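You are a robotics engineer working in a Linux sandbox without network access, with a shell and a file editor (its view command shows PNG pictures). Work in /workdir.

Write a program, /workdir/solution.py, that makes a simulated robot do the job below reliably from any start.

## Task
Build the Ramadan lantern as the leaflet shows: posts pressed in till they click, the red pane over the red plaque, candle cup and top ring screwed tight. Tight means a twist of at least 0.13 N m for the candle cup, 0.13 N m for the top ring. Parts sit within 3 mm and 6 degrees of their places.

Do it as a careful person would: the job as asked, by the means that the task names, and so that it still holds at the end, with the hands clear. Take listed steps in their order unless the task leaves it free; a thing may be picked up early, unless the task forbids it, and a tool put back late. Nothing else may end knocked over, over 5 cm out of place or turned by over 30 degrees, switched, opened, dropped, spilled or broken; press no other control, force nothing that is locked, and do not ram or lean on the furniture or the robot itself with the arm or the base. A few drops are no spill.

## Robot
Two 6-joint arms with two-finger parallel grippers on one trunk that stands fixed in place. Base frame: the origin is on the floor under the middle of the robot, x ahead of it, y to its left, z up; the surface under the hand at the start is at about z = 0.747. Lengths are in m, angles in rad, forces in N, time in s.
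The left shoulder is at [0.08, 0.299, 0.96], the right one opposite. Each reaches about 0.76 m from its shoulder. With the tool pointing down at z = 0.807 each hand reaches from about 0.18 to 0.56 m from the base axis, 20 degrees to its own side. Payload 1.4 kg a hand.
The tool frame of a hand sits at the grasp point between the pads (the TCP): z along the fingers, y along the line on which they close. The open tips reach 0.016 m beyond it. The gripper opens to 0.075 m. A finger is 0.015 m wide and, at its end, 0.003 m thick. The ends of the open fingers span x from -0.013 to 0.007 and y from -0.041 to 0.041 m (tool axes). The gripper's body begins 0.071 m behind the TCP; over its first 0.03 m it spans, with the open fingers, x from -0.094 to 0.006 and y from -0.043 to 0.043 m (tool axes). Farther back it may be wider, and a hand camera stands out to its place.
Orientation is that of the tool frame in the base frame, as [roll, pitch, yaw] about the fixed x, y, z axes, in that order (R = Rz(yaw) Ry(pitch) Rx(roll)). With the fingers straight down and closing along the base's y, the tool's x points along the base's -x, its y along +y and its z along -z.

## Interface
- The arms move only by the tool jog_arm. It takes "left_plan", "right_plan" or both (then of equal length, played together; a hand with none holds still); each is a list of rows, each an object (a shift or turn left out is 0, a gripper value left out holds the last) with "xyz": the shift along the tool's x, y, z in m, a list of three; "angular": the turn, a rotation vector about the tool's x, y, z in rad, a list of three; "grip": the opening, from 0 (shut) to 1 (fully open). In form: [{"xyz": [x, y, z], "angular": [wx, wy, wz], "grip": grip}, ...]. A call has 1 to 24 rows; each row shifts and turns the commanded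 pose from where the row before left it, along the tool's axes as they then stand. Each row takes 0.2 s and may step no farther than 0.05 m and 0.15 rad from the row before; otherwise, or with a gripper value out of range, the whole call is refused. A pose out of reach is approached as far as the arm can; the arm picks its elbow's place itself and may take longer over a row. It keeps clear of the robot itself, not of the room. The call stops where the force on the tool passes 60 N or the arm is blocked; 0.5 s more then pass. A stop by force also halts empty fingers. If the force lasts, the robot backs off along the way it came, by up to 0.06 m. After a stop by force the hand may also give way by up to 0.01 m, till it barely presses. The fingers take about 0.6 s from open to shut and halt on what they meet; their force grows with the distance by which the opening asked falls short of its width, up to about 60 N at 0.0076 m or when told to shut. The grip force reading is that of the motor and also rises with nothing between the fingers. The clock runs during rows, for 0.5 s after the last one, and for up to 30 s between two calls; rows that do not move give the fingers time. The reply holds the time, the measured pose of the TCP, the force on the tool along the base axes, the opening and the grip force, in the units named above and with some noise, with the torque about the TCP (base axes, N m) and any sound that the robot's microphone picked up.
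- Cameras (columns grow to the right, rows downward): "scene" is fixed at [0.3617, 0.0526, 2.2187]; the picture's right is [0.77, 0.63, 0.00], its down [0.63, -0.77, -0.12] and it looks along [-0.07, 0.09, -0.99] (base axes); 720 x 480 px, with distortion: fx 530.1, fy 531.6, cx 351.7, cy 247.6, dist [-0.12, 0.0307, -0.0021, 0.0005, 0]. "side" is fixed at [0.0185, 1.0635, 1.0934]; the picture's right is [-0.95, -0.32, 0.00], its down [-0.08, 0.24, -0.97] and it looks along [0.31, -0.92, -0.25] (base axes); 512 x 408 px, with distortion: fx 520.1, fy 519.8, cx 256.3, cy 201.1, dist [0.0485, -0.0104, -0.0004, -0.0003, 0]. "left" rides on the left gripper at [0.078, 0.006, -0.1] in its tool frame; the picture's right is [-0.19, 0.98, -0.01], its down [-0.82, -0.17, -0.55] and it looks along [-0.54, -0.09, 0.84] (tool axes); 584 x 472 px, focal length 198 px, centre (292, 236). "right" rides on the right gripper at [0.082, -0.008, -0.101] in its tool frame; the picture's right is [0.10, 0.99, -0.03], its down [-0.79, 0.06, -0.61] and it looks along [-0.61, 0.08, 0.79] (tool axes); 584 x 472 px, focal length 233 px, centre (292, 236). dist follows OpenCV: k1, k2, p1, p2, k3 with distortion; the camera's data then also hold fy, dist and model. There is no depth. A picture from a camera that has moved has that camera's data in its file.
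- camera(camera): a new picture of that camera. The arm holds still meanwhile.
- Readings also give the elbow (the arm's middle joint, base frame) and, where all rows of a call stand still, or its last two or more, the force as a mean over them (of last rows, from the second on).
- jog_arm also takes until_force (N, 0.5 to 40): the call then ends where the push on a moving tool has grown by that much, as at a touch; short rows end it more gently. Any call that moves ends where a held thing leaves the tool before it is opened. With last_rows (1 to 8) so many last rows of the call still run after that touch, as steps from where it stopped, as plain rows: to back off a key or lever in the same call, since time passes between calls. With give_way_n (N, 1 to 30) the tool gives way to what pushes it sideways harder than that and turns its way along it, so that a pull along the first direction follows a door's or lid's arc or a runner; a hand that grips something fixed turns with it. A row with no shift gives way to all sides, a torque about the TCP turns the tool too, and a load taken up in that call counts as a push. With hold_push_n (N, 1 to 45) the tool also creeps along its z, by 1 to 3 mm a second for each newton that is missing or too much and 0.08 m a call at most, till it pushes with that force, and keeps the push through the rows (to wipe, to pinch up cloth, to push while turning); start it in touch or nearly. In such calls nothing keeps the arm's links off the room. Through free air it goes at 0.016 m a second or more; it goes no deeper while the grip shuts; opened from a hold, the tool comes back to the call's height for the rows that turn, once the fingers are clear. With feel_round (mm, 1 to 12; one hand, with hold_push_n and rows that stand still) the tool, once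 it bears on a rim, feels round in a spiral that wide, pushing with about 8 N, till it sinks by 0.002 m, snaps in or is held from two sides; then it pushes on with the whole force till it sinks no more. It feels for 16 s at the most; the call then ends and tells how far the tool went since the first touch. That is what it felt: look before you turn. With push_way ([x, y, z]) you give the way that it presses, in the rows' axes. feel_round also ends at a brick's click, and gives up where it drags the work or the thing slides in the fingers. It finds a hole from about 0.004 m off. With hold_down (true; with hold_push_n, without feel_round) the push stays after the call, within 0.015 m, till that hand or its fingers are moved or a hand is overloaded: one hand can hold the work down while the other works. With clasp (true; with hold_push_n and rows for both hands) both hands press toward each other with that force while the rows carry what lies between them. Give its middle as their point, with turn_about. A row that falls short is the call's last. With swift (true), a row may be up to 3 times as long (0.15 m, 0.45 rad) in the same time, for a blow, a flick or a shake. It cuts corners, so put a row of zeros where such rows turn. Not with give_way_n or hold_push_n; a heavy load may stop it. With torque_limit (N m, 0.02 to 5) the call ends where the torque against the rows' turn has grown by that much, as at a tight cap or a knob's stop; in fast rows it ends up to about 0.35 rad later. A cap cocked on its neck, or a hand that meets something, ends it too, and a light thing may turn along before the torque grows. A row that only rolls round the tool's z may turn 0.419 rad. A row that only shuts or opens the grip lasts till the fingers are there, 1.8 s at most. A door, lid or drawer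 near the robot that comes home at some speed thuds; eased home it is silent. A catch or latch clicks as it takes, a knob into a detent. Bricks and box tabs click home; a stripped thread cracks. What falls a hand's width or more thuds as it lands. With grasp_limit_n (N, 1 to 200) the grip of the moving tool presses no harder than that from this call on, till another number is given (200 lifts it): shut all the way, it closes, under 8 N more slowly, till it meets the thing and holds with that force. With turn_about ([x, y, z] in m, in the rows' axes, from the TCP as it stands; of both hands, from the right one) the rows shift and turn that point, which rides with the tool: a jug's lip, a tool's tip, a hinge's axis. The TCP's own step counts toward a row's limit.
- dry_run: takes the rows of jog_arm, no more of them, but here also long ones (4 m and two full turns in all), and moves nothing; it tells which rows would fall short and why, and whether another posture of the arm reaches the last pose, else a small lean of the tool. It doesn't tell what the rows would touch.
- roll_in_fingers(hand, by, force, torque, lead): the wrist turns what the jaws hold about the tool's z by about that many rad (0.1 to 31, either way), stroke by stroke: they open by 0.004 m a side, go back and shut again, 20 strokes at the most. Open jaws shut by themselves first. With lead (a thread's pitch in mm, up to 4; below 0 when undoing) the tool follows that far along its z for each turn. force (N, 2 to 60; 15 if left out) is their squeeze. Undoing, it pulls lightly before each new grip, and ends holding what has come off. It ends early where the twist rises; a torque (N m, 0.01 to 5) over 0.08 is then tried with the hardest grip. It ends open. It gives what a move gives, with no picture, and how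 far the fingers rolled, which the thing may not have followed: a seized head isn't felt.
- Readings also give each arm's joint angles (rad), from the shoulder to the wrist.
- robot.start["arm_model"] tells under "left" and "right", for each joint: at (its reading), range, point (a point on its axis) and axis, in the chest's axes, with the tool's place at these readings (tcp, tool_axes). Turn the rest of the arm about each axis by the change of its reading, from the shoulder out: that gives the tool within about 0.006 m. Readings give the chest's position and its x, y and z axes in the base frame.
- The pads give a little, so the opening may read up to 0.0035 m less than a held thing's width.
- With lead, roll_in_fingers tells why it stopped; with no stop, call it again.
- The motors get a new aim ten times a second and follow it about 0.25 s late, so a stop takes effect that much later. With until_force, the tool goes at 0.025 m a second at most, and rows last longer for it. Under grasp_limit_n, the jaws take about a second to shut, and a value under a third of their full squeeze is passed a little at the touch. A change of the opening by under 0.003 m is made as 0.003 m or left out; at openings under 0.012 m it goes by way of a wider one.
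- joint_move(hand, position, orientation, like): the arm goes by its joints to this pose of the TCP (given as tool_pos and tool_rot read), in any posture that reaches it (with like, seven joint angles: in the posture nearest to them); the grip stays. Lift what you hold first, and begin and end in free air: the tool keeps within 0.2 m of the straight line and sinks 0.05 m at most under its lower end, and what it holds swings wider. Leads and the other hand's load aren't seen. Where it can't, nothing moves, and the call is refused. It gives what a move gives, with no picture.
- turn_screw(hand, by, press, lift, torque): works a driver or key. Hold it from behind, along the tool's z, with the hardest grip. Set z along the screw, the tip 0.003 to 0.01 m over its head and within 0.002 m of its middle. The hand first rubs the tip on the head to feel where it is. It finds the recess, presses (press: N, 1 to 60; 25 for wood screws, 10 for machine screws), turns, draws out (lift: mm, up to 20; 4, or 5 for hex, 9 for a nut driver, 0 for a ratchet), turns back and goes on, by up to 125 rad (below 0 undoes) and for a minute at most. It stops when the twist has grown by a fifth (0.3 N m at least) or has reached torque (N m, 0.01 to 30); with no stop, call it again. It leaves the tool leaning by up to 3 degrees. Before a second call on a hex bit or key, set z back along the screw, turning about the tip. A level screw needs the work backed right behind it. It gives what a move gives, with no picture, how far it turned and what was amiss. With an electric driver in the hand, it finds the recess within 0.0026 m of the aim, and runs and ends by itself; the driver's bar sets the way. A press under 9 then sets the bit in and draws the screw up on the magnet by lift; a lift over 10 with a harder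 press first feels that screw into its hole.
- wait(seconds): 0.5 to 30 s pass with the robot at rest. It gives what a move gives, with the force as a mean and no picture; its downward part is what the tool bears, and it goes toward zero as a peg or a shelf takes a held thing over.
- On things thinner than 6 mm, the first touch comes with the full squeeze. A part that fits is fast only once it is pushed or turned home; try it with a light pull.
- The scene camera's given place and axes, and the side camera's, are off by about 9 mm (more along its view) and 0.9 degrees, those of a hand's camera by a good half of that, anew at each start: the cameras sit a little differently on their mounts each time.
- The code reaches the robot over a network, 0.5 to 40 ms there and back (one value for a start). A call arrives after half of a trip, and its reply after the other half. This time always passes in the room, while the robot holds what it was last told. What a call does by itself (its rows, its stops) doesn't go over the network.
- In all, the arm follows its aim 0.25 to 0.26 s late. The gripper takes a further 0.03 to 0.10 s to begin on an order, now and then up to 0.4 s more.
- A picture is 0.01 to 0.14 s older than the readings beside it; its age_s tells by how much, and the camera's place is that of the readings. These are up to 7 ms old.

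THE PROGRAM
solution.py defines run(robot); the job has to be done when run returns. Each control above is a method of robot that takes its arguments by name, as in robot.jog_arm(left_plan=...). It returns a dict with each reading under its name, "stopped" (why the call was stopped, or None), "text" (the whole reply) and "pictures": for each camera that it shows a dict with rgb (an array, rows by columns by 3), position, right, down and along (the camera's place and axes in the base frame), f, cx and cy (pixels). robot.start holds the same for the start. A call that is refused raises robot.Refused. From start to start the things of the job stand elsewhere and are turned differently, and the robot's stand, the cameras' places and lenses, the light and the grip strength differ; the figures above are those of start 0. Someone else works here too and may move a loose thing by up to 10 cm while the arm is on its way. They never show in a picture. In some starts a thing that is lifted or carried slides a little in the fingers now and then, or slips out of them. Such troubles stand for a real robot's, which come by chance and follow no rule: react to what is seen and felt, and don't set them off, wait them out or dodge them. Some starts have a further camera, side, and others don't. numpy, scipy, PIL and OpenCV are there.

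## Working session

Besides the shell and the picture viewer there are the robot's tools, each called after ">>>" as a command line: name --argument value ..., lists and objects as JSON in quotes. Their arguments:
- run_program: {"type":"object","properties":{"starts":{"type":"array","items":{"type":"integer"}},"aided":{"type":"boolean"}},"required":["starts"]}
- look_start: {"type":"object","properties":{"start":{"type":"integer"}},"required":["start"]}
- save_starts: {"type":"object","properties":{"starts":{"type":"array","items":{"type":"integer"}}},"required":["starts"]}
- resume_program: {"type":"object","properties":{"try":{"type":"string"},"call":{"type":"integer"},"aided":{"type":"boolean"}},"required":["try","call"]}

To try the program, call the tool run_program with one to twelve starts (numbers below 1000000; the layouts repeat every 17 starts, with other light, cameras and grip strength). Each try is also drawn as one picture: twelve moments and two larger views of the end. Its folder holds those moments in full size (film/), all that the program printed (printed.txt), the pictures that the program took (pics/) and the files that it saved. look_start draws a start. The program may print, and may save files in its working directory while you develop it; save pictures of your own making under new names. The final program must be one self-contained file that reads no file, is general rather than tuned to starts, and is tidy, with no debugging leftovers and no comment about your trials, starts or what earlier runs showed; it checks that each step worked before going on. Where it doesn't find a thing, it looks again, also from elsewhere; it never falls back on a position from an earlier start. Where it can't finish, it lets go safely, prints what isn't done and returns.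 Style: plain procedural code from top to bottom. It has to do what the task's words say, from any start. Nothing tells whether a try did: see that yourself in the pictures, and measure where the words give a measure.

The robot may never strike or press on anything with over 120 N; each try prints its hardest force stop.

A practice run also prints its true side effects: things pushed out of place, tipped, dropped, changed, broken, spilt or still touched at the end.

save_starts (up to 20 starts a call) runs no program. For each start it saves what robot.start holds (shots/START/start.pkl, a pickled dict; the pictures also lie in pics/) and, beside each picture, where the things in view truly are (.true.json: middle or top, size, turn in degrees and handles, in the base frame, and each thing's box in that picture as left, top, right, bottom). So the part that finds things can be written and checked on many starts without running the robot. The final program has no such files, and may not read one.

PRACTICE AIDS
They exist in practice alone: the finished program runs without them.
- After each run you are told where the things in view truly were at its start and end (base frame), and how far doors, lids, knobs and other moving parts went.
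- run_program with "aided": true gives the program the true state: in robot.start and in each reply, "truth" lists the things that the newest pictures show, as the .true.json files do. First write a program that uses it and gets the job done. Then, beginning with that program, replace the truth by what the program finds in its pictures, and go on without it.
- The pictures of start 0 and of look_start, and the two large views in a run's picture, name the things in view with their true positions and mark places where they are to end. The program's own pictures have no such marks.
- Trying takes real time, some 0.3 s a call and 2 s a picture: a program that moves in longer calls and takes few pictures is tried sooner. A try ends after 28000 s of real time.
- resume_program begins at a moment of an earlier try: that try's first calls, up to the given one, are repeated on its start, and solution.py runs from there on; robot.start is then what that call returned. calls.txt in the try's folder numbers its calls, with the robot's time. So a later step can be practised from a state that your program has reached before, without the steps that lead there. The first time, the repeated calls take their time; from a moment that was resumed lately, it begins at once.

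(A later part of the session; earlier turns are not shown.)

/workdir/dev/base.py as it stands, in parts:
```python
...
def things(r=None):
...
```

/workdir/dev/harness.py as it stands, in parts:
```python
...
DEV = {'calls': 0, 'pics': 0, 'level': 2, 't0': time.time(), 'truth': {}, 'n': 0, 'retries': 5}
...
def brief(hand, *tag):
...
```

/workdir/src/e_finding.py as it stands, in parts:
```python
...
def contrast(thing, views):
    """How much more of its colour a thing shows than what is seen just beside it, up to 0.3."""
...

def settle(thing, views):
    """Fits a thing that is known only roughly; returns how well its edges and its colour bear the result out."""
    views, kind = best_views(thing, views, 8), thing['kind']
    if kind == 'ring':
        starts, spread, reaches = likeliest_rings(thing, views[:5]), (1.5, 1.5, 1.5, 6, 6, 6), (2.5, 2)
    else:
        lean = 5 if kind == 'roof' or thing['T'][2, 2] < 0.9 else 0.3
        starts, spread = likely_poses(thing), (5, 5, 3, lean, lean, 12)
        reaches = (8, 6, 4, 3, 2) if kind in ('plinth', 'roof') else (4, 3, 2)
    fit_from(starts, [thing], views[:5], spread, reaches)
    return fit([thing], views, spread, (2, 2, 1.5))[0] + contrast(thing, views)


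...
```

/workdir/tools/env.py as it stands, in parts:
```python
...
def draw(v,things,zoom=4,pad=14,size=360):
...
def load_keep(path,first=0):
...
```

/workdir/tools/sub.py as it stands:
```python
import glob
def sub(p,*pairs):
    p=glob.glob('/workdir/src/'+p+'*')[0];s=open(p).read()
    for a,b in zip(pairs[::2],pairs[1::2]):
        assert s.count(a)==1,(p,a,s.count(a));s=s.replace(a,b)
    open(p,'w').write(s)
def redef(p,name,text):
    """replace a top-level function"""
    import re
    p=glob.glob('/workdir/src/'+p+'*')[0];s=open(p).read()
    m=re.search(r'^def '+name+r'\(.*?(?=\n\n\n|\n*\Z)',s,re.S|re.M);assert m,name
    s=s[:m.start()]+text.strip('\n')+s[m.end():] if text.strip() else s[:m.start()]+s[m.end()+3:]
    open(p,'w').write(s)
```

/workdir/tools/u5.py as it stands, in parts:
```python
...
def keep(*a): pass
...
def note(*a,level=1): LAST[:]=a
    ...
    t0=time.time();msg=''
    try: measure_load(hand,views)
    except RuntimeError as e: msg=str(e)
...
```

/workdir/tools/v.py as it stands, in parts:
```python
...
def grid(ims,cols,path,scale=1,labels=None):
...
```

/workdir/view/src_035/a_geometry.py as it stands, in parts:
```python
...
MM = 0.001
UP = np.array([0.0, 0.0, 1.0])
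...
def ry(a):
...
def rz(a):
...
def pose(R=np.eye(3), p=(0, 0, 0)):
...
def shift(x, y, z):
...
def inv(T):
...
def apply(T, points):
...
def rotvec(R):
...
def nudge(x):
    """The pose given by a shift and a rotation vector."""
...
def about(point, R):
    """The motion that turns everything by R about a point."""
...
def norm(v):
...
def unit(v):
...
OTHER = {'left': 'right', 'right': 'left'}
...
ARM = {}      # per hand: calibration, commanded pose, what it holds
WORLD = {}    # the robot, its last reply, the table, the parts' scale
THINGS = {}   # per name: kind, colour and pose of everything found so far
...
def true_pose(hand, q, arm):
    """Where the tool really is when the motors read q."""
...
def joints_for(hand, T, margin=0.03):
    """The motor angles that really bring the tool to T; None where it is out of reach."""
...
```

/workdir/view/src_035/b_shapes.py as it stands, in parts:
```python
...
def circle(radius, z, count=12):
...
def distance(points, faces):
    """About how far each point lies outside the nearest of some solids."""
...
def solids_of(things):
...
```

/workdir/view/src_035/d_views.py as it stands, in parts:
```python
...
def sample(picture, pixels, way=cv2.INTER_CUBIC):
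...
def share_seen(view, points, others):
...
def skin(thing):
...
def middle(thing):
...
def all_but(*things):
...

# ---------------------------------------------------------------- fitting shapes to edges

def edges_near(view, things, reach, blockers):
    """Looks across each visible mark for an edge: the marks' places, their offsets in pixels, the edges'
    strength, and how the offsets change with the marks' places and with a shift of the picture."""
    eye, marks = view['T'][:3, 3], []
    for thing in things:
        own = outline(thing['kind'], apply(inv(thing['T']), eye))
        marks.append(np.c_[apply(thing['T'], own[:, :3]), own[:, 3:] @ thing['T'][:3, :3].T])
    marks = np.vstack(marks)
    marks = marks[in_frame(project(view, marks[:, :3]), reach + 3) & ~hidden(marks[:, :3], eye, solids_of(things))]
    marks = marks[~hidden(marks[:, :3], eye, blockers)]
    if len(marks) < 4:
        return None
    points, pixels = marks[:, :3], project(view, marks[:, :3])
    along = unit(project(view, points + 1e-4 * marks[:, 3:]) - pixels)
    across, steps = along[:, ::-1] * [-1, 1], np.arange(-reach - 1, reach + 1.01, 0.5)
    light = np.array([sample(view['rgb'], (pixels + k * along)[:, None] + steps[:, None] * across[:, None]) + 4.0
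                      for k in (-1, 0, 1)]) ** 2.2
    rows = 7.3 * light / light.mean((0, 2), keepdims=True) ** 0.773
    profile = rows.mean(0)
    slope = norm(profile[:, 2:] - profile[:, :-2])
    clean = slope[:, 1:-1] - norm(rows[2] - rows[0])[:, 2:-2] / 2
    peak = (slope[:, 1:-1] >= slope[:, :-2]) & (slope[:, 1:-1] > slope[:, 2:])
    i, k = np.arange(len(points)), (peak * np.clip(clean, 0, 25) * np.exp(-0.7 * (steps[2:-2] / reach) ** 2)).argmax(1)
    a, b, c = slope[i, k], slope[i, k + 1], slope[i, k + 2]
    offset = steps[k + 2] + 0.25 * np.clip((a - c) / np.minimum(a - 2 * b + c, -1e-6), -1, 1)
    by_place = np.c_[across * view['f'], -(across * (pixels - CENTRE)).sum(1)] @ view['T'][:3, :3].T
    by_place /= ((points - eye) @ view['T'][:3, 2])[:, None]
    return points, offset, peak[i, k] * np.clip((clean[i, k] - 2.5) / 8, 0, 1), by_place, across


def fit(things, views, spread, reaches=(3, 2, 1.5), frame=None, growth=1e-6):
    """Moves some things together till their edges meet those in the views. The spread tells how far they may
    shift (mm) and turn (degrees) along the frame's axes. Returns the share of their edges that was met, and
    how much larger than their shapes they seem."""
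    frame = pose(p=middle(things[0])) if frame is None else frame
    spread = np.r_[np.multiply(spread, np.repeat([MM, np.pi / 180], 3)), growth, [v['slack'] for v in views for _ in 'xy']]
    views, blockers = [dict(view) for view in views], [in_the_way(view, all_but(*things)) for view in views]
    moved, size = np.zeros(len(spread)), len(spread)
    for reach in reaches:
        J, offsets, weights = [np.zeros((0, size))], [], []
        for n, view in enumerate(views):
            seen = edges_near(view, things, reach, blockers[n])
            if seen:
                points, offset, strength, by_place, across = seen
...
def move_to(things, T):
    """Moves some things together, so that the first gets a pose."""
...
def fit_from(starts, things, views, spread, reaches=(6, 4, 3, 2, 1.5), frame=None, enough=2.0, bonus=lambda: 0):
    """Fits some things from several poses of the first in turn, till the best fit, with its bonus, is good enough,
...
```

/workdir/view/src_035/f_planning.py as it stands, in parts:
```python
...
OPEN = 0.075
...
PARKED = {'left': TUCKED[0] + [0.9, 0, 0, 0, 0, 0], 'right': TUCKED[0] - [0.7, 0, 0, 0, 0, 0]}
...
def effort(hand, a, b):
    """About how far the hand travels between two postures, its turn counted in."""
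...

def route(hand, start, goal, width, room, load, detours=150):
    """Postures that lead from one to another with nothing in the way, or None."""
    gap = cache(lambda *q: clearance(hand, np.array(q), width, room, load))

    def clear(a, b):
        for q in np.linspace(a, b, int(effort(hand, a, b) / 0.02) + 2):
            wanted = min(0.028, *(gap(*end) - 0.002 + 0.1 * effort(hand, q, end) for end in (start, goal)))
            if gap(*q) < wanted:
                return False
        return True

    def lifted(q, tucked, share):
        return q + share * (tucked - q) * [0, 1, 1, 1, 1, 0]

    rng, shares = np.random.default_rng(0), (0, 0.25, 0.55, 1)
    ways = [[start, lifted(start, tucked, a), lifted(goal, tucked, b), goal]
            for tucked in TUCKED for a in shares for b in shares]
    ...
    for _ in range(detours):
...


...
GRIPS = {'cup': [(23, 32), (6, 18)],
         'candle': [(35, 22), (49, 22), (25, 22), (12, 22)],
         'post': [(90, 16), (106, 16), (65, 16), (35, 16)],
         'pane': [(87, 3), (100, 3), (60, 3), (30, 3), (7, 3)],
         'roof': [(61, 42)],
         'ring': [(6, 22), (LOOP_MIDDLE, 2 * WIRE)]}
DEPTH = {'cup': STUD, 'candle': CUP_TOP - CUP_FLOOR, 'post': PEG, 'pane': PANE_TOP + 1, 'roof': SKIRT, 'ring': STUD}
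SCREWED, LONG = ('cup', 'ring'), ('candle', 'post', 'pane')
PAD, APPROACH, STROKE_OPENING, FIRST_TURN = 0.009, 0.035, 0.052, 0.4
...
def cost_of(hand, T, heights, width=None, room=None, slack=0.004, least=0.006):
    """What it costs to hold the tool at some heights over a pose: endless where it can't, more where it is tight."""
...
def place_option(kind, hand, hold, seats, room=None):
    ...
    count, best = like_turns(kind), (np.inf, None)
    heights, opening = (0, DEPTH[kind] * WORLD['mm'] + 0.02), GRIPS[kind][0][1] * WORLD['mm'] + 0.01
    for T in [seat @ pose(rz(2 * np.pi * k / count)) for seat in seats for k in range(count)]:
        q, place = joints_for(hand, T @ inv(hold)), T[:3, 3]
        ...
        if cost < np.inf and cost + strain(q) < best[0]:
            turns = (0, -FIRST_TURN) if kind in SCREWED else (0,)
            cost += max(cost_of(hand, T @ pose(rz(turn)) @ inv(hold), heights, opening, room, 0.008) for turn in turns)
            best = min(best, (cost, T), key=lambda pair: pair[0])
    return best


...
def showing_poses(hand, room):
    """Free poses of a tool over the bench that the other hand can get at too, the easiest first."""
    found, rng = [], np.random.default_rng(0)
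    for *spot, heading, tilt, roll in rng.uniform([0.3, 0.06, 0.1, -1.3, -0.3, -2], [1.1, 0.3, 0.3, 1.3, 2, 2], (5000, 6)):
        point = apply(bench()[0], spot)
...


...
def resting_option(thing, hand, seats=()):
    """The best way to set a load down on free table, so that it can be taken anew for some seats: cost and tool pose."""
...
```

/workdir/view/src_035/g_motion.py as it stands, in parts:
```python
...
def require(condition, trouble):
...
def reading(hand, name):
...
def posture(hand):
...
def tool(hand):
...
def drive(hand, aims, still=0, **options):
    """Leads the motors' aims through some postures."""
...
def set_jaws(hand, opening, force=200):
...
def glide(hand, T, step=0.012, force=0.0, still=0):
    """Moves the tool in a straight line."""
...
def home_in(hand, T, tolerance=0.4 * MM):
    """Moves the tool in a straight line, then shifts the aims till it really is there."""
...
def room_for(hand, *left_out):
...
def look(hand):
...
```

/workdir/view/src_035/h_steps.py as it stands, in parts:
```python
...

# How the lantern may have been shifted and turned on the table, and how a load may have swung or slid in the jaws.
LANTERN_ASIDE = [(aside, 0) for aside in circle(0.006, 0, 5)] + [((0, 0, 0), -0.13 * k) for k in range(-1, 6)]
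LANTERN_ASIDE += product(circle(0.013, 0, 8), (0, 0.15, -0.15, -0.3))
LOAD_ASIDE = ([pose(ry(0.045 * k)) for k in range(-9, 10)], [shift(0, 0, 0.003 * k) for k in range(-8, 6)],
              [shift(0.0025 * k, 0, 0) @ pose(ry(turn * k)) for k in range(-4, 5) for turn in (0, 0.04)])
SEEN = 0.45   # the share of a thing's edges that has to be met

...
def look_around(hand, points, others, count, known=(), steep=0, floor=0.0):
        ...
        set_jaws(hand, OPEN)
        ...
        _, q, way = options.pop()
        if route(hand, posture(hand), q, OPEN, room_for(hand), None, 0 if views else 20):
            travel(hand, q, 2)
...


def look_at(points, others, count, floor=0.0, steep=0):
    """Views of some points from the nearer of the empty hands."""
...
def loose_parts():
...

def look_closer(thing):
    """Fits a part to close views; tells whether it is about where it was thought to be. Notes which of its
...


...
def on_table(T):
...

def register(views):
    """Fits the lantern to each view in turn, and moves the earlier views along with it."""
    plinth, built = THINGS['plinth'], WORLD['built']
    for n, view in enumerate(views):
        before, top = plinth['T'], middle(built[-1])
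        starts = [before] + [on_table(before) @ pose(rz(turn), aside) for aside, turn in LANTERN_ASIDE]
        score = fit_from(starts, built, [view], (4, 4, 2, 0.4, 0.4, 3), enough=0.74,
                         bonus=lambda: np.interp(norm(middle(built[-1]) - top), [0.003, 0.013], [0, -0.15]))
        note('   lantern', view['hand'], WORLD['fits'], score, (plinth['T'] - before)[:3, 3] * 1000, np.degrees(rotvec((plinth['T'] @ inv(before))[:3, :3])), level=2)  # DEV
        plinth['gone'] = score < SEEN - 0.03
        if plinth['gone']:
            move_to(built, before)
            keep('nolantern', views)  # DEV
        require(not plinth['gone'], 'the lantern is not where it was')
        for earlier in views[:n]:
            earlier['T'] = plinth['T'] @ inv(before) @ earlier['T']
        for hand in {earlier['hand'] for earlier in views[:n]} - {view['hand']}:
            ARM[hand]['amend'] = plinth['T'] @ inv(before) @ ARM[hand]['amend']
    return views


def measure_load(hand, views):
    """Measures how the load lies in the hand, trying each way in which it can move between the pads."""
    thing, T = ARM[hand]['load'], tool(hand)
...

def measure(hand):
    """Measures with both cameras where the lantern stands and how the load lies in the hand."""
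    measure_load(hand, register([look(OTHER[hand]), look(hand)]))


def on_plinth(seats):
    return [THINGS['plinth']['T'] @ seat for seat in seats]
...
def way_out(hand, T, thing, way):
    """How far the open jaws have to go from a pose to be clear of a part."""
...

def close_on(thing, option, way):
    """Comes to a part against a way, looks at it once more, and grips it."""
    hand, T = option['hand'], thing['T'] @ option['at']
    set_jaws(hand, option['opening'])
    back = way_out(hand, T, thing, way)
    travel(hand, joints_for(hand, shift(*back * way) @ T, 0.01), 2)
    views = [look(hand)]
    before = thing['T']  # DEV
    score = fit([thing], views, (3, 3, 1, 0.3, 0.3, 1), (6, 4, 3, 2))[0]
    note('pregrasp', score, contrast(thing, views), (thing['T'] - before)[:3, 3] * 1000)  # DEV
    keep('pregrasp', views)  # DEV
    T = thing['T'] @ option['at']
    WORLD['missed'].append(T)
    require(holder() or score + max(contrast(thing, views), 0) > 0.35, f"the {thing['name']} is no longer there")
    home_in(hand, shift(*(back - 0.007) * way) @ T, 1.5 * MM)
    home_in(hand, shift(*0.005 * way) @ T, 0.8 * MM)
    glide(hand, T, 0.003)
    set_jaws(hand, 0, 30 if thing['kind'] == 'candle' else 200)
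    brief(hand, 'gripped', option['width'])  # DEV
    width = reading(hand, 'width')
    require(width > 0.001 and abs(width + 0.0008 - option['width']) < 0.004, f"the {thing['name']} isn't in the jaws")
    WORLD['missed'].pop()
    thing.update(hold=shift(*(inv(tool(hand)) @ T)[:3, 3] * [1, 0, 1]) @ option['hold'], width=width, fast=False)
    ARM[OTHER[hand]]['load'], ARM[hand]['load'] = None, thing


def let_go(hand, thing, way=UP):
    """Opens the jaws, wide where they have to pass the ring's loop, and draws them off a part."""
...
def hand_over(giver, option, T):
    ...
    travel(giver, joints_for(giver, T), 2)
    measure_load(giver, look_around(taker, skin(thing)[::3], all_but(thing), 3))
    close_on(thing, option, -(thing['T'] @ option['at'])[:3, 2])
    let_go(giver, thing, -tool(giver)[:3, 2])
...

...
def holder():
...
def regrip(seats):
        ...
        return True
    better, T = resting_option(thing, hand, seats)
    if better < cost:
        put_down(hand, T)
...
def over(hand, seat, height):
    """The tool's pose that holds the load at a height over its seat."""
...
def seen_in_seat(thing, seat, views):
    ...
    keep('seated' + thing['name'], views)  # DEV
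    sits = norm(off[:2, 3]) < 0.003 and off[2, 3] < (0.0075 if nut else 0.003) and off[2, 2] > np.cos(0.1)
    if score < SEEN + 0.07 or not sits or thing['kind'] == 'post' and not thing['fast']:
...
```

View /workdir/runs/035_start43/film.png

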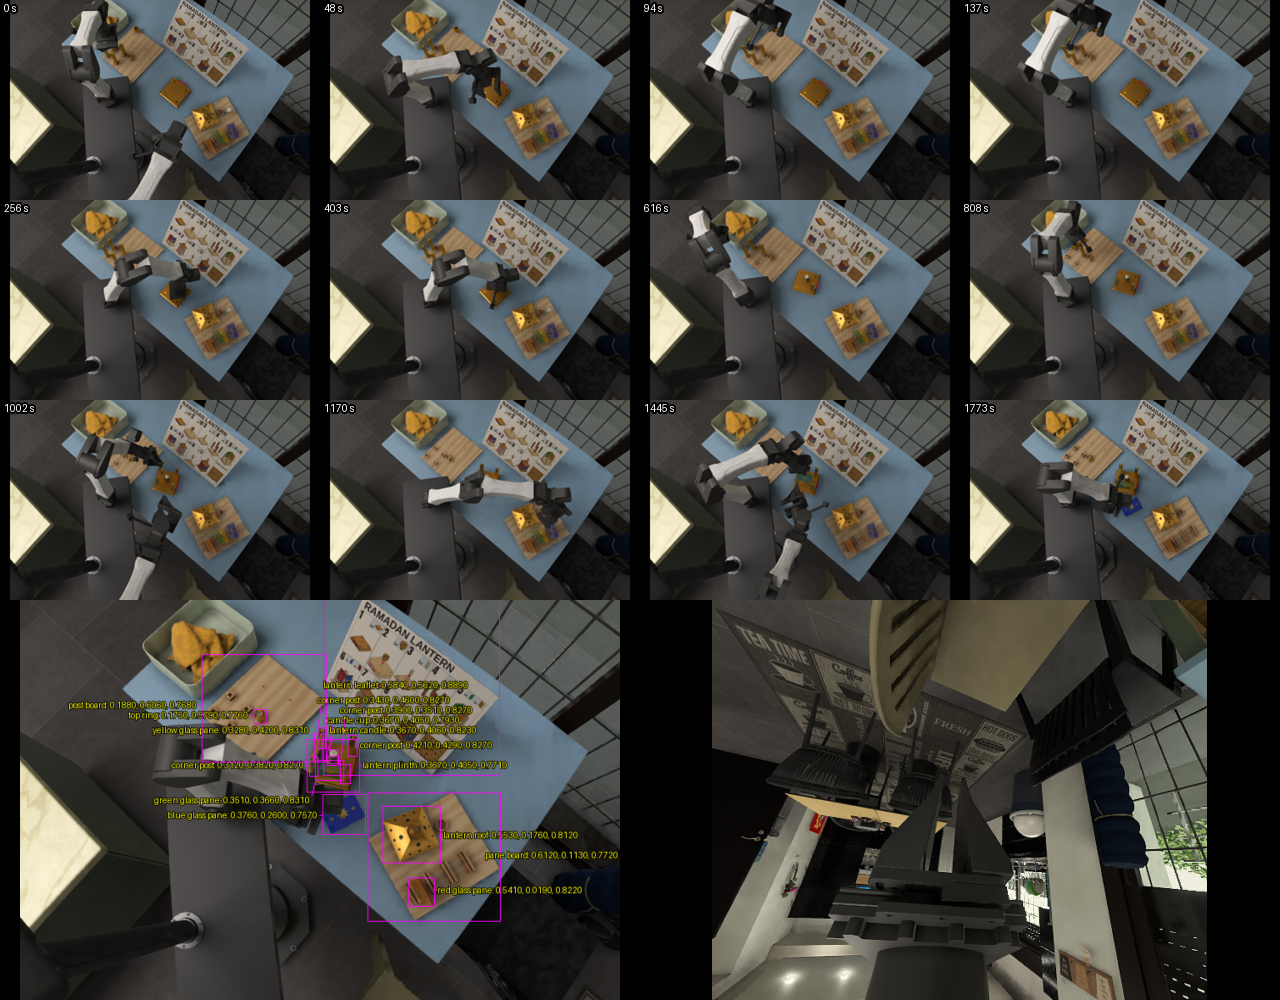

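```bash
cd /workdir; F='s/  */ /g; s/ M \[.*\] w/ w/; s/real.*//'; grep -h "seated green" runs/035_start39/log.txt runs/035_start46/log.txt | sed "$F"; sed -n '/== overcup/,/seated cup/p' runs/035_start46/log.txt | grep -v "home" | sed "$F" | awk 'NR<16 || /tap|seen| at /' | cut -c1-110; echo; sed -n '/closer candle/,/seated candle/p' runs/035_start54/log.txt | grep -v "home\|lantern" | sed "$F" | cut -c1-110;  cat > /tmp/q2.py <<'EOF'
exec(open('/workdir/tools/env.py').read())
ims=[]
for f in [sorted(glob.glob('runs/035_start46/keep_*measure*'))[k] for k in (2,19)]+sorted(glob.glob('runs/035_start54/keep_03[3-9]*measure*'))[:4]+['runs/035_start43/keep_0955_pregrasp.pkl','runs/035_start43/keep_0972_measure.pkl']:
    views=load_keep(f)
    L=[ARM[holder()]['load']]
    ims+=[draw(v,L,size=300,pad=30) for v in views]
grid(ims,6,'view/a.png')
EOF
python3 /tmp/q2.py
```

```text
#641 seated green 0.962 [-3.01 0.08 -0.38] [-0.05 1.21 -0.31]
#648 seated green 1.095 [-0.02 0.73 -0.34] [ 0.21 0.03 -0.44]
#774 seated green 0.993 [-3.35 0.24 0.18] [0.14 1.4 0.68]
#781 seated green 1.037 [ 0.44 0.21 -1.72] [-1.23 -0.45 -0.79]
#106 == overcup: sim 202s 
#108 lantern right 0 0.834 [0.26 0.01 0.01] [-0.04 0.08 -0.12]
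#108 lantern left 0 0.887 [-1.17 -1.36 -0.22] [ 0.03 -0.04 -0.12]
#108 held 0 0.814 [-0.11 -0.69 0.88] [ 0.26 1.29 -0.13]
#112 lantern right 0 0.827 [-0.16 -0.07 0.06] [0.01 0.03 0.04]
#112 lantern left 0 0.875 [-0.06 0.28 0.21] [ 0.05 -0.09 0.1 ]
#112 held 0 0.85 [ 0.41 0.03 -0.02] [-0.16 0.05 0.12]
#112 at [0.46 0.57 4.74]
#120 tap [-1.26 -0.16 -2.38] F [-0.9 0.2 2.9] w 0.03
#122 lantern right 0 0.813 [ 0.59 0.49 -0.21] [ 0.04 -0.1 -0.01]
#122 lantern left 0 0.876 [ 0.43 0.78 -0.01] [-0.08 0.12 0.17]
#122 held 0 0.788 [-0.19 -0.19 0.2 ] [ 0.35 0.26 -0.01]
#122 seen [-0.6 1.07 -1.96]
#125 lantern right 0 0.817 [-0.2 -0.23 0.06] [-0.05 0.03 -0.07]
#125 lantern left 0 0.865 [1.06 0.66 1.21] [ 0.02 -0.11 0.11]
#125 at [0.31 0.64 1.59]
#133 tap [-0.73 -0.11 -2.96] F [-1.7 0.3 1.7] w 0.03
#135 seen [-1.8 -0.69 -1.28]
#138 at [-0.2 -0.79 2.76]
#146 tap [-2.08 1.23 -2.05] F [-1.5 0.4 2.7] w 0.03
#148 seen [-1.49 3.42 -0.72]
#151 at [ 0.38 -0.08 1.44]
#159 tap [-0.41 0.03 -3.32] F [ 1.8 -1.9 0.8] w 0.03
#161 seen [-1.43 -0.38 -1.93]
#164 at [ 0.75 -2.22 3.32]
#169 tap [ 0.11 0.44 -3.36] F [-0.3 1.5 0.7] w 0.03
#171 seen [-0.28 0.81 -2.36]
#174 at [0.78 0.32 1.57]
#177 tap [-2.91 2.28 -1.77] F [-2.9 1.7 2.9] w 0.03
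#179 seen [-2.92 3.76 -0.69]
#182 at [0.43 0.71 1.12]
#190 tap [-0.62 -0.72 -2.42] F [-0.1 0. 0.9] w 0.03
#192 seen [-0.87 -1.19 -1.37]
#195 at [ 0.09 -1.6 2.65]
#197 tap [ 0.85 0.96 -2.53] F [ 0.4 0.5 -0.1] w 0.03
#199 seen [ 0.12 1.14 -1.7 ]
#210 at [1.1 2.14 5.71]
#218 tap [-0.39 -0.24 -4.62] F [-1.1 -0.7 -0.9] w 0.03
#220 seen [-0.28 0.22 -5.32]

#321 closer candle 0.856 [ 0.51 -1.21 0.68] [ 0.16 -0.3 2.44]
#321 option 0.65 left 52.0 [ 0. 0. 35.]
#324 pregrasp 0.719 0.128 [-1.11 -1.54 0.02]
#331 gripped 0.022 F [-1.22 0.36 1.35] w 0.021
#337 == overcandle: sim 500s 
#339 held 0 0.632 [-0.38 0.04 0.11] [ 0.29 0.33 -0.01]
#345 held 0 0.608 [0.3 0.24 0.73] [ 0.01 -1.21 -0.01]
#345 at [-0.09 1.6 5.1 ]
#350 tap [-0.7 -0.03 -4.3 ] F [-0.1 1.4 2.2] w 0.021
#352 held 0 0.656 [ 0.01 -0.82 -13.21] [-0.55 1.26 0.07]
Trouble: the candle has slid in the jaws.
#352 == trouble352: sim 511s 
#359 == overcandle: sim 533s 
#361 held 0 0.559 [-1.04 0.83 2.11] [0.55 1.44 0.01]
#366 held 0 0.52 [ -0.76 -0.72 -13.29] [-0.62 -0.1 -0.07]
Trouble: the candle has slid in the jaws.
#366 == trouble366: sim 537s 
#373 == overcandle: sim 558s 
#375 held 0 0.515 [ 1.46 -0.37 1.14] [-0.66 -1.38 0.01]
#381 held 0 0.546 [-0.67 -0.29 -0.93] [-0.75 0.46 0. ]
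#381 at [-1.07 -0.44 4.22]
#389 tap [-0.13 -0.61 -5.21] F [-1.1 1.3 1.4] w 0.021
#391 held 0 0.617 [0.12 1.09 0.31] [ 1.8 -0.16 0.01]
#391 seen [ 0.2 0.42 -5.1 ]
#392 down [-0.5 -0.46 -0.11] F [-0.7 -0.4 2.8] w 0.021
#396 seated candle 0.659 [0.2 0.16 1.19] [ 0.28 -0.33 -0.07]
```

View /workdir/view/a.png

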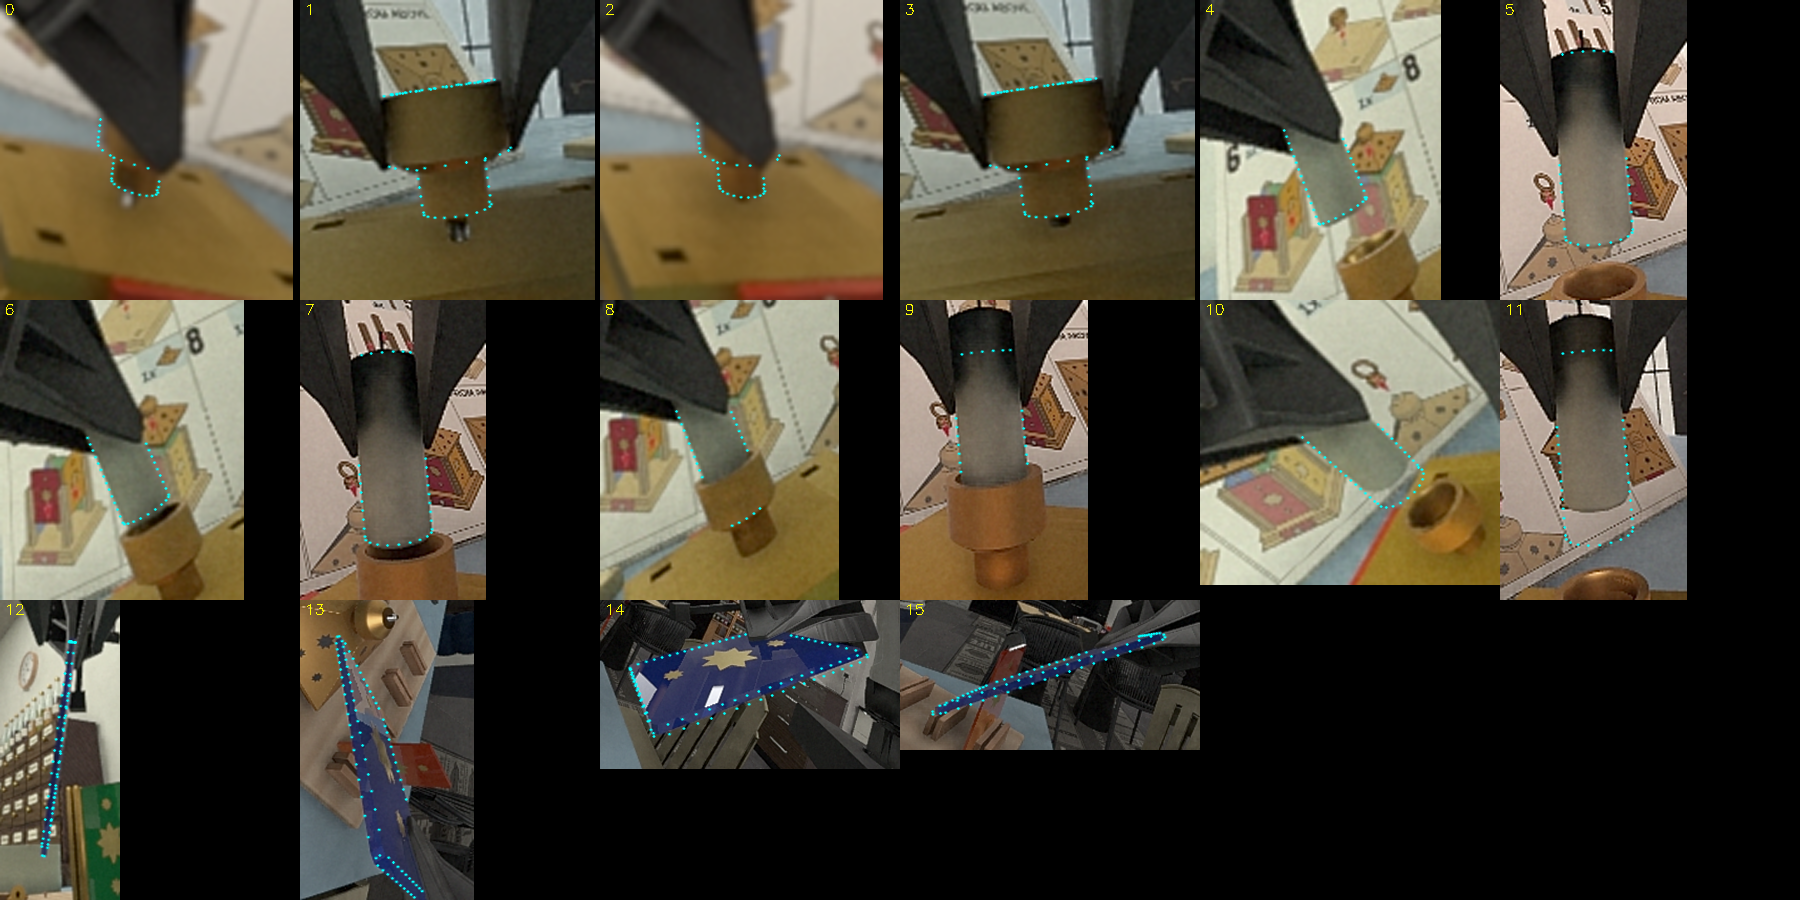

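```bash
cd /workdir; cat > /tmp/e5.py <<'EOF'
import sys; sys.path.insert(0,'/workdir/tools')
from sub import *
sub('d_','''    strength, and how the offsets change with the marks' places and with a shift of the picture."""''',
'''    strength, and how the offsets change with the marks' places and with a shift of the picture.
    Very near marks are measured in coarser pixels."""''',
'''    light = np.array([sample(view['rgb'], (pixels + k * along)[:, None] + steps[:, None] * across[:, None]) + 4.0
                      for k in (-1, 0, 1)]) ** 2.2
''','''    depth = ((points - eye) @ view['T'][:3, 2])[:, None]
    zoom = np.maximum(1, 0.11 / depth)
    cuts = pixels[:, None] + steps[:, None] * (zoom * across)[:, None]
    light = np.array([sample(view['rgb'], cuts + k * (zoom * along)[:, None]) + 4.0 for k in (-1, 0, 1)]) ** 2.2
''','''    by_place /= ((points - eye) @ view['T'][:3, 2])[:, None]
    return points, offset, peak[i, k] * np.clip((clean[i, k] - 2.5) / 8, 0, 1), by_place, across
''','''    return points, offset, peak[i, k] * np.clip((clean[i, k] - 2.5) / 8, 0, 1), by_place / depth / zoom, across / zoom
''')
sub('f_','''    heights, opening = (0, DEPTH[kind] * WORLD['mm'] + 0.02), GRIPS[kind][0][1] * WORLD['mm'] + 0.01
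''','''    heights, width = (0, DEPTH[kind] * WORLD['mm'] + 0.02), GRIPS[kind][0][1] * WORLD['mm']
    stages, slack = ((0, width), (-FIRST_TURN * (kind in SCREWED), width + 0.01)), 0.004 if kind == 'pane' else 0.008
''','''            turns = (0, -FIRST_TURN) if kind in SCREWED else (0,)
            cost += max(cost_of(hand, T @ pose(rz(turn)) @ inv(hold), heights, opening, room, 0.008) for turn in turns)
''','''            cost += max(cost_of(hand, T @ pose(rz(turn)) @ inv(hold), heights, opening, room, slack)
                        for turn, opening in stages)
''',"    found, rng = [], np.random.default_rng(0)\n    for *spot","    found, rng = [], np.random.default_rng(WORLD['troubles'])\n    for *spot",
"    rng, shares = np.random.default_rng(0), (0,","    rng, shares = np.random.default_rng(WORLD['troubles']), (0,")
redef('g_','travel','''
def way_to(hand, q, detours=150):
    return route(hand, posture(hand), q, reading(hand, 'width'), room_for(hand), ARM[hand]['load'], detours)


def travel(hand, q, still=1):
    """Takes an arm to a posture, round whatever is in the way."""
    arm = ARM[hand]
    require(q is not None, f"the {hand} hand can't reach that far")
    if effort(hand, posture(hand), q) > 0.015:
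        way = way_to(hand, q)
        require(way, f'no free way for the {hand} arm')
        arm.update(goal=true_pose(hand, q, arm), lag=np.zeros(6), amend=np.eye(4))
        drive(hand, [b for a, b in zip([posture(hand), *way], way) if norm(b - a) > 1e-6], still)


def park(hand):
    """Takes an arm aside; the other one first, if that is in its way."""
    for side in [hand] if way_to(hand, PARKED[hand]) else [OTHER[hand], hand]:
        travel(side, PARKED[side], 0)
''')
sub('f_','load, detours=150):','load, detours):')
redef('h_','park','')
sub('h_',"if route(hand, posture(hand), q, OPEN, room_for(hand), None, 0 if views else 20):","if way_to(hand, q, 0 if views else 20):",
'''# How the lantern may have been shifted and turned on the table, and how a load may have swung or slid in the jaws.
LANTERN_ASIDE = [(aside, 0) for aside in circle(0.006, 0, 5)] + [((0, 0, 0), -0.13 * k) for k in range(-1, 6)]
''','''# How a part or the lantern may have been shifted and turned on the table, and a load in the jaws.
PART_ASIDE = [(0, 0, 0), *circle(0.005, 0, 6), *circle(0.01, 0, 12), *circle(0.016, 0, 16)]
LANTERN_ASIDE = [(aside, 0) for aside in [*circle(0.006, 0, 5), 0.004 * UP, -0.004 * UP]]
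LANTERN_ASIDE += [((0, 0, 0), -0.13 * k) for k in range(-1, 6)]
''','''              [shift(0.0025 * k, 0, 0) @ pose(ry(turn * k)) for k in range(-4, 5) for turn in (0, 0.04)])
''','''              [shift(0.003 * k, y, 0) for k in range(-4, 5) for y in (-0.002, 0.002)],
              [shift(0.0025 * k, 0, 0) @ pose(ry(0.04 * k)) for k in range(-4, 5)])
''')
redef('h_','look_closer','''
def fit_nearby(thing, views, asides, turn):
    """Fits a part that may have been shifted a little; returns how well its edges and its colour bear it out."""
    before = thing['T']
    return fit_from([shift(*aside) @ before for aside in asides], [thing], views, (3, 3, 1, 0.3, 0.3, turn), (4, 3, 2),
                    bonus=lambda: contrast(thing, views) - 6 * norm((thing['T'] - before)[:3, 3]))


def look_closer(thing):
    """Fits a part to close views; tells whether it is about where it was thought to be. Notes which of its
    neighbours have gone."""
    views = look_at(skin(thing)[::3], all_but(thing), 3, skin(thing)[:, 2].max())
    before = thing['T']  # DEV
    fit_nearby(thing, views, PART_ASIDE, 6)
    score = settle(thing, views)
    note('closer', thing['name'], score, (thing['T'] - before)[:3, 3] * 1000, np.degrees(rotvec((thing['T'] @ inv(before))[:3, :3])))  # DEV
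    keep('closer' + thing['name'], views)  # DEV
    for other in loose_parts():
        plain = [view for view in views if share_seen(view, skin(other)[::3], all_but(other)) > 0.8]
        if other is not thing and plain and norm(middle(other) - middle(thing)) < 0.2:
            other['gone'] = fit([other], plain, (2, 2, 1, 0.3, 0.3, 2), (4, 3, 2))[0] < 0.3
            note('   gone', other['name'], level=1 if other['gone'] else 9)  # DEV
    thing['gone'] = score < 0.62
    return not thing['gone']
''')
redef('h_','register','''
def register(views):
    """Fits the lantern to each view in turn, and moves the earlier views along with it."""
    plinth, built, first, scores = THINGS['plinth'], WORLD['built'], THINGS['plinth']['T'], []
    for n, view in enumerate(views):
        before, top = plinth['T'], middle(built[-1])
        starts = [before] + [on_table(before) @ pose(rz(turn), aside) for aside, turn in LANTERN_ASIDE]
        scores.append(fit_from(starts, built, [view], (4, 4, 2, 0.4, 0.4, 3), enough=0.74,
                               bonus=lambda: np.interp(norm(middle(built[-1]) - top), [0.003, 0.013], [0, -0.15])))
        note('   lantern', view['hand'], WORLD['fits'], scores[n], (plinth['T'] - before)[:3, 3] * 1000, np.degrees(rotvec((plinth['T'] @ inv(before))[:3, :3])), level=2)  # DEV
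        if scores[n] < SEEN:
            move_to(built, before)
            keep('nolantern', views)  # DEV
        for earlier in views[:n]:
            earlier['T'] = plinth['T'] @ inv(before) @ earlier['T']
        for hand in {earlier['hand'] for earlier in views[:n]} - {view['hand']}:
            ARM[hand]['amend'] = plinth['T'] @ inv(before) @ ARM[hand]['amend']
    plinth['gone'] = np.mean(scores) < SEEN
    if plinth['gone']:
        move_to(built, first)
    require(not plinth['gone'], 'the lantern is not where it was')
    return views
''')
redef('h_','measure_load','''
def measure_load(hand, views, anew):
    """Measures how the load lies in the hand; anew, by trying each way in which it can move between the pads."""
    thing, T = ARM[hand]['load'], tool(hand)
    before, outside, pad = thing['T'], skin(thing), apply(T, PAD * UP)
    spread = (2, 1.5, 2, 1.2, 3, 10 if thing['kind'] in ('ring', 'roof') else 2)

    def moved():
        return norm(skin(thing) - outside).mean()

    def bonus():
        loose = distance([pad], solids_of([thing]))[0] > 0.006
        return contrast(thing, views) / 2 * (thing['kind'] != 'candle') - np.interp(moved(), [0.002, 0.006], [0, 0.04]) - loose

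    for n, moves in enumerate([[pose()], *LOAD_ASIDE * 3 * anew]):
        across = unit(np.cross(T[:3, 1], thing['T'][:3, 2]))
        pads = pose(np.column_stack([across, T[:3, 1], np.cross(across, T[:3, 1])]), pad)
        if n <= len(LOAD_ASIDE) or moved() > 0.003:
            starts = [pads @ move @ inv(pads) @ thing['T'] for move in moves]
            score = fit_from(starts, [thing], views, spread, (3.5, 2, 1.5), pads, bonus=bonus)
    slid = inv(before) @ thing['T']
    note('   held', int(anew), score, slid[:3, 3] * 1000, np.degrees(rotvec(slid[:3, :3])), level=2)  # DEV
    keep('measure', views)  # DEV
    require(score > 0.35, f"the {thing['name']} can't be made out in the hand")
    thing['hold'] = inv(T) @ thing['T']
    require(moved() < 0.012, f"the {thing['name']} has slid in the jaws")
''')
sub('h_','def measure(hand):','def measure(hand, anew=False):','look(hand)]))\n\n\ndef on_plinth','look(hand)]), anew)\n\n\ndef on_plinth',
"all_but(thing), 3))\n    close_on","all_but(thing), 3), anew=True)\n    close_on",
'''    measure(hand)
    home_in(hand, over(hand, seat, mouth + 0.005), MM)
    for tries in range(8):
        measure(hand)
''','''    measure(hand, anew=True)
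    home_in(hand, over(hand, seat, mouth + 0.005), MM)
    for tries in range(6):
        measure(hand, anew=tries == 2)
''',
"sits = norm(off[:2, 3]) < 0.003 and","sits = norm(off[:2, 3]) < 0.004 and",
'''    better, T = resting_option(thing, hand, seats)
''','''    better, T = (np.inf, None) if thing['kind'] == 'pane' else resting_option(thing, hand, seats)
''')
redef('h_','close_on','''
def close_on(thing, option, way):
    """Comes to a part against a way, looks at it once more unless the other hand holds it, and grips it."""
    hand, T = option['hand'], thing['T'] @ option['at']
    set_jaws(hand, option['opening'])
    back = way_out(hand, T, thing, way)
    WORLD['missed'].append(T)
    travel(hand, joints_for(hand, shift(*back * way) @ T, 0.01), 2)
    if not holder():
        views = [look(hand)]
        before = thing['T']  # DEV
        score = fit_nearby(thing, views, PART_ASIDE[:7], 1)
        note('pregrasp', score, contrast(thing, views), (thing['T'] - before)[:3, 3] * 1000)  # DEV
        keep('pregrasp', views)  # DEV
        require(score > 0.66 - 0.1 * len(WORLD['missed']), f"the {thing['name']} is no longer there")
        T = thing['T'] @ option['at']
    home_in(hand, shift(*(back - 0.007) * way) @ T, 1.5 * MM)
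    home_in(hand, shift(*0.005 * way) @ T, 0.8 * MM)
    glide(hand, T, 0.003)
    set_jaws(hand, 0, 30 if thing['kind'] == 'candle' else 200)
    brief(hand, 'gripped', option['width'])  # DEV
    width, aside = reading(hand, 'width'), (inv(tool(hand)) @ T)[:3, 3] * [1, 0, 1]
    require(width > 0.001 and abs(width + 0.0008 - option['width']) < 0.004, f"the {thing['name']} isn't in the jaws")
    WORLD['missed'].clear()
    thing.update(hold=shift(*aside) @ option['hold'], width=width, fast=False)
    ARM[OTHER[hand]]['load'], ARM[hand]['load'] = None, thing
''')
EOF
python3 /tmp/e5.py; sed -i 's/try: measure_load(hand,views)/try: measure_load(hand,views,True)/' tools/u5.py
cat > tools/u7.py <<'EOF'
exec(open('/workdir/tools/env.py').read())
part=int(sys.argv[1]);rng=np.random.default_rng(part);rows={};tt=[]
for f in sorted(glob.glob('runs/03*/keep_*closer*.pkl'))[part::2]:
    views=load_keep(f);n=f.split('closer')[1][:-4].replace('post','post ');t=THINGS[n];T=t['T'];m=middle(t)
    s0=fit([t],views,(.01,)*6,(2,2,1.5))[0]+contrast(t,views)
    if s0<0.5: continue
    d=rz(rng.uniform(0,7))[:,0]*rng.uniform(2,14)*MM*(s0>0.95 or n=='candle')
    t['T']=shift(*d)@about(m,rz(rng.normal(0,0.08)))@T
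    t0=time.time();fit_nearby(t,views,PART_ASIDE,6);s=settle(t,views);tt.append(time.time()-t0)
    err=(middle(t)-m)*1000
    rows.setdefault(t['kind'],[]).append(round(s,2))
    if norm(err)>1.8 or s<s0-0.08: print(f[9:-4],f'{norm(d)*1000:.0f}',err.round(1),f'{s0:.2f} -> {s:.2f}')
print({k:np.sort(r)[:4] for k,r in rows.items()},'time',np.mean(tt),len(tt))
EOF
(timeout 560 python3 tools/u7.py 0 > view/u5_0.txt 2>&1 & timeout 560 python3 tools/u7.py 1 > view/u5_1.txt 2>&1; wait); cat view/u5_0.txt view/u5_1.txt
```

```text
start41/keep_0329_closerpost3 13 [ 0.8 -0.3  0. ] 1.13 -> 0.98
start39/keep_0417_closerpost4 2 [-1.6  0.9  0.8] 0.99 -> 1.12
start39/keep_0521_closerpost2 0 [-0.6 -3.3 -0.6] 0.86 -> 1.01
start43/keep_0413_closerpost3 0 [-0.5  2.8 -0.6] 0.94 -> 1.10
start43/keep_0579_closerpost2 0 [ 2.6  1.  -1. ] 0.81 -> 0.91
start46/keep_0528_closerpost2 14 [ 4.4 -2.5 -1.7] 1.15 -> 0.90
start46/keep_0635_closerpost1 0 [-4.6  0.8  1.9] 0.88 -> 1.12
start46/keep_0686_closerblue 10 [ 0.7 -2.3 -3.4] 0.99 -> 0.81
start54/keep_0515_closerpost4 0 [ 4.9 -1.1 -0.3] 0.87 -> 1.01
{'cup': array([1.03, 1.03, 1.04, 1.05]), 'post': array([0.76, 0.9 , 0.91, 0.98]), 'pane': array([0.81, 1.  , 1.04, 1.05]), 'roof': array([0.96, 0.97, 1.01, 1.04]), 'ring': array([0.89, 0.91, 1.04, 1.07]), 'candle': array([0.83, 0.84, 0.91, 0.96])} time 1.9802752522861256 68
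start21/keep_1010_closerring 0 [ 0.1 -1.1 -0.3] 0.92 -> 0.80
start41/keep_0373_closerpost4 0 [-1.3 -0.1 -2.9] 0.83 -> 1.09
start41/keep_0665_closerred 7 [ 6.9  0.5 -4.4] 1.15 -> 0.75
start41/keep_0761_closerroof 0 [10.3  3.6 -5.6] 0.59 -> 1.01
start39/keep_0362_closerpost3 4 [ 0.5 -1.7 -2.2] 1.12 -> 1.03
start39/keep_0470_closerpost1 5 [ 0.5  1.6 -0.1] 1.16 -> 1.02
start39/keep_0712_closeryellow 7 [ 0.8  0.2 -0.1] 1.14 -> 1.03
start43/keep_0499_closerpost1 0 [  2.5 -11.2   0.9] 0.66 -> 1.09
start43/keep_0525_closerpost2 0 [ 9.7  8.  -1.9] 0.86 -> 0.65
start46/keep_0478_closerpost1 0 [-1.6 -2.5  1.9] 0.93 -> 1.08
start49/keep_0323_closerpost2 9 [ 1.1 -1.4 -1.6] 1.17 -> 1.03
start54/keep_0568_closerpost2 0 [-1.3 -8.9 -5.6] 0.64 -> 0.80
{'candle': array([0.85, 0.86, 0.88, 0.9 ]), 'post': array([0.65, 0.8 , 0.88, 1.02]), 'pane': array([0.75, 0.94, 0.96, 0.99]), 'ring': array([0.8 , 0.92, 0.98, 0.98]), 'roof': array([0.95, 0.97, 1.  , 1.01]), 'cup': array([1.02, 1.03, 1.07, 1.08])} time 1.9510586767485647 66
```

```bash
cd /workdir; cat > /tmp/e6.py <<'EOF'
import sys; sys.path.insert(0,'/workdir/tools')
from sub import *
redef('d_','fit_from','''
def fit_from(starts, things, views, spread, reaches=(6, 4, 3, 2, 1.5), frame=None, enough=2.0, bonus=lambda: 0, hops=0):
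    """Fits some things from several poses of the first in turn, then from random hops off the best, till the best
    fit, with its bonus, is good enough, and keeps that."""
    best, rng = (-np.inf, None), np.random.default_rng(WORLD['troubles'])
    for tries in range(len(starts) + hops):
        move_to(things, starts[tries] if tries < len(starts) else best[1])
        if tries >= len(starts):
            pivot = pose(p=middle(things[0])) if frame is None else frame
            move_to(things, pivot @ nudge(rng.normal(0, spread) * UNITS * rng.uniform(0.3, 1.2)) @ inv(pivot) @ best[1])
        score = fit(things, views, spread, reaches, frame)[0] + bonus()
        best = max(best, (score, things[0]['T']), key=lambda pair: pair[0])
        if best[0] > enough - 0.012 * min(tries, 10):
            break
    move_to(things, best[1])
    WORLD['fits'] = tries  # DEV
    return best[0]
''')
sub('d_',"np.multiply(spread, np.repeat([MM, np.pi / 180], 3))","spread * UNITS","fitting shapes to edges\n","fitting shapes to edges\n\nUNITS = np.repeat([MM, np.pi / 180], 3)\n\n")
sub('e_','def settle(thing, views):','def settle(thing, views, hops=0):',"fit_from(starts, [thing], views[:5], spread, reaches)","fit_from(starts, [thing], views[:5], spread, reaches, hops=hops)")
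sub('h_',"score = settle(thing, views)","score = settle(thing, views, hops=40)")
EOF
python3 /tmp/e6.py; sed -i 's/s=settle(t,views)/s=settle(t,views,40)/' tools/u7.py
(timeout 560 python3 tools/u7.py 0 > view/u5_0.txt 2>&1 & timeout 560 python3 tools/u7.py 1 > view/u5_1.txt 2>&1; wait); cat view/u5_0.txt view/u5_1.txt
```

```text
start39/keep_0417_closerpost4 2 [-1.6  0.8  0.8] 0.99 -> 1.12
start39/keep_0521_closerpost2 0 [-1.2 -2.   1. ] 0.86 -> 1.12
start43/keep_0413_closerpost3 0 [-0.5  2.9 -0.6] 0.94 -> 1.10
start43/keep_0579_closerpost2 0 [ 2.6  1.  -1. ] 0.81 -> 0.91
start43/keep_0613_closerpost2 0 [ 8.9  3.4 -1. ] 0.76 -> 0.81
start46/keep_0635_closerpost1 0 [-4.6  0.8  1.8] 0.88 -> 1.11
start46/keep_0686_closerblue 10 [ 0.  -0.5 -2.6] 0.99 -> 0.98
start54/keep_0515_closerpost4 0 [ 6.2  0.9 -1.4] 0.87 -> 1.17
{'cup': array([1.03, 1.03, 1.05, 1.05]), 'post': array([0.81, 0.91, 0.98, 1.05]), 'pane': array([0.98, 1.  , 1.04, 1.05]), 'roof': array([0.97, 0.99, 1.  , 1.03]), 'ring': array([0.91, 0.93, 1.04, 1.07]), 'candle': array([0.83, 0.84, 0.96, 0.96])} time 2.6580153107643127 68
start21/keep_0412_closerpost3 0 [-2.5  0.9  0.4] 0.92 -> 1.06
start37/keep_0875_closerroof 9 [ 0.9  1.7 -0.5] 1.06 -> 1.03
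start41/keep_0373_closerpost4 0 [-1.4 -0.2 -2.9] 0.83 -> 1.09
start41/keep_0761_closerroof 0 [10.4  3.5 -5.5] 0.59 -> 1.02
start43/keep_0499_closerpost1 0 [  2.7 -11.2   1. ] 0.66 -> 1.15
start43/keep_0525_closerpost2 0 [13.1  9.8 -7.1] 0.86 -> 0.77
start46/keep_0478_closerpost1 0 [-1.5 -2.4  1.6] 0.93 -> 1.17
start54/keep_0568_closerpost2 0 [-7.6 -7.5  2.3] 0.64 -> 1.15
{'candle': array([0.86, 0.87, 0.88, 0.9 ]), 'post': array([0.77, 1.06, 1.06, 1.08]), 'pane': array([0.95, 0.96, 0.99, 1.03]), 'ring': array([0.96, 0.98, 0.98, 1.02]), 'roof': array([0.96, 0.97, 1.01, 1.02]), 'cup': array([1.05, 1.07, 1.08, 1.09])} time 2.59551494771784 66
```

```bash
cd /workdir; cat > /tmp/q2.py <<'EOF'
exec(open('/workdir/tools/env.py').read())
ims=[]
for f in ['0452_closerpost3','0525_closerpost2','0579_closerpost2','0613_closerpost2']:
    views=load_keep(f'035_start43/keep_{f}.pkl');t=THINGS['post '+f[-1]]
    print(middle(t)[2]-WORLD['table'],t['T'][2,:3])
    ims+=[draw(v,[t],size=300,pad=30) for v in views]
grid(ims,6,'view/a.png')
EOF
python3 /tmp/q2.py
```

```text
0.017867703391449163 [-0.02  1.   -0.  ]
0.0174998917877609 [ 0.04  0.98 -0.21]
0.012269497516799732 [-0.01  0.98 -0.21]
0.02129991915774232 [-0.03  1.   -0.02]
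```

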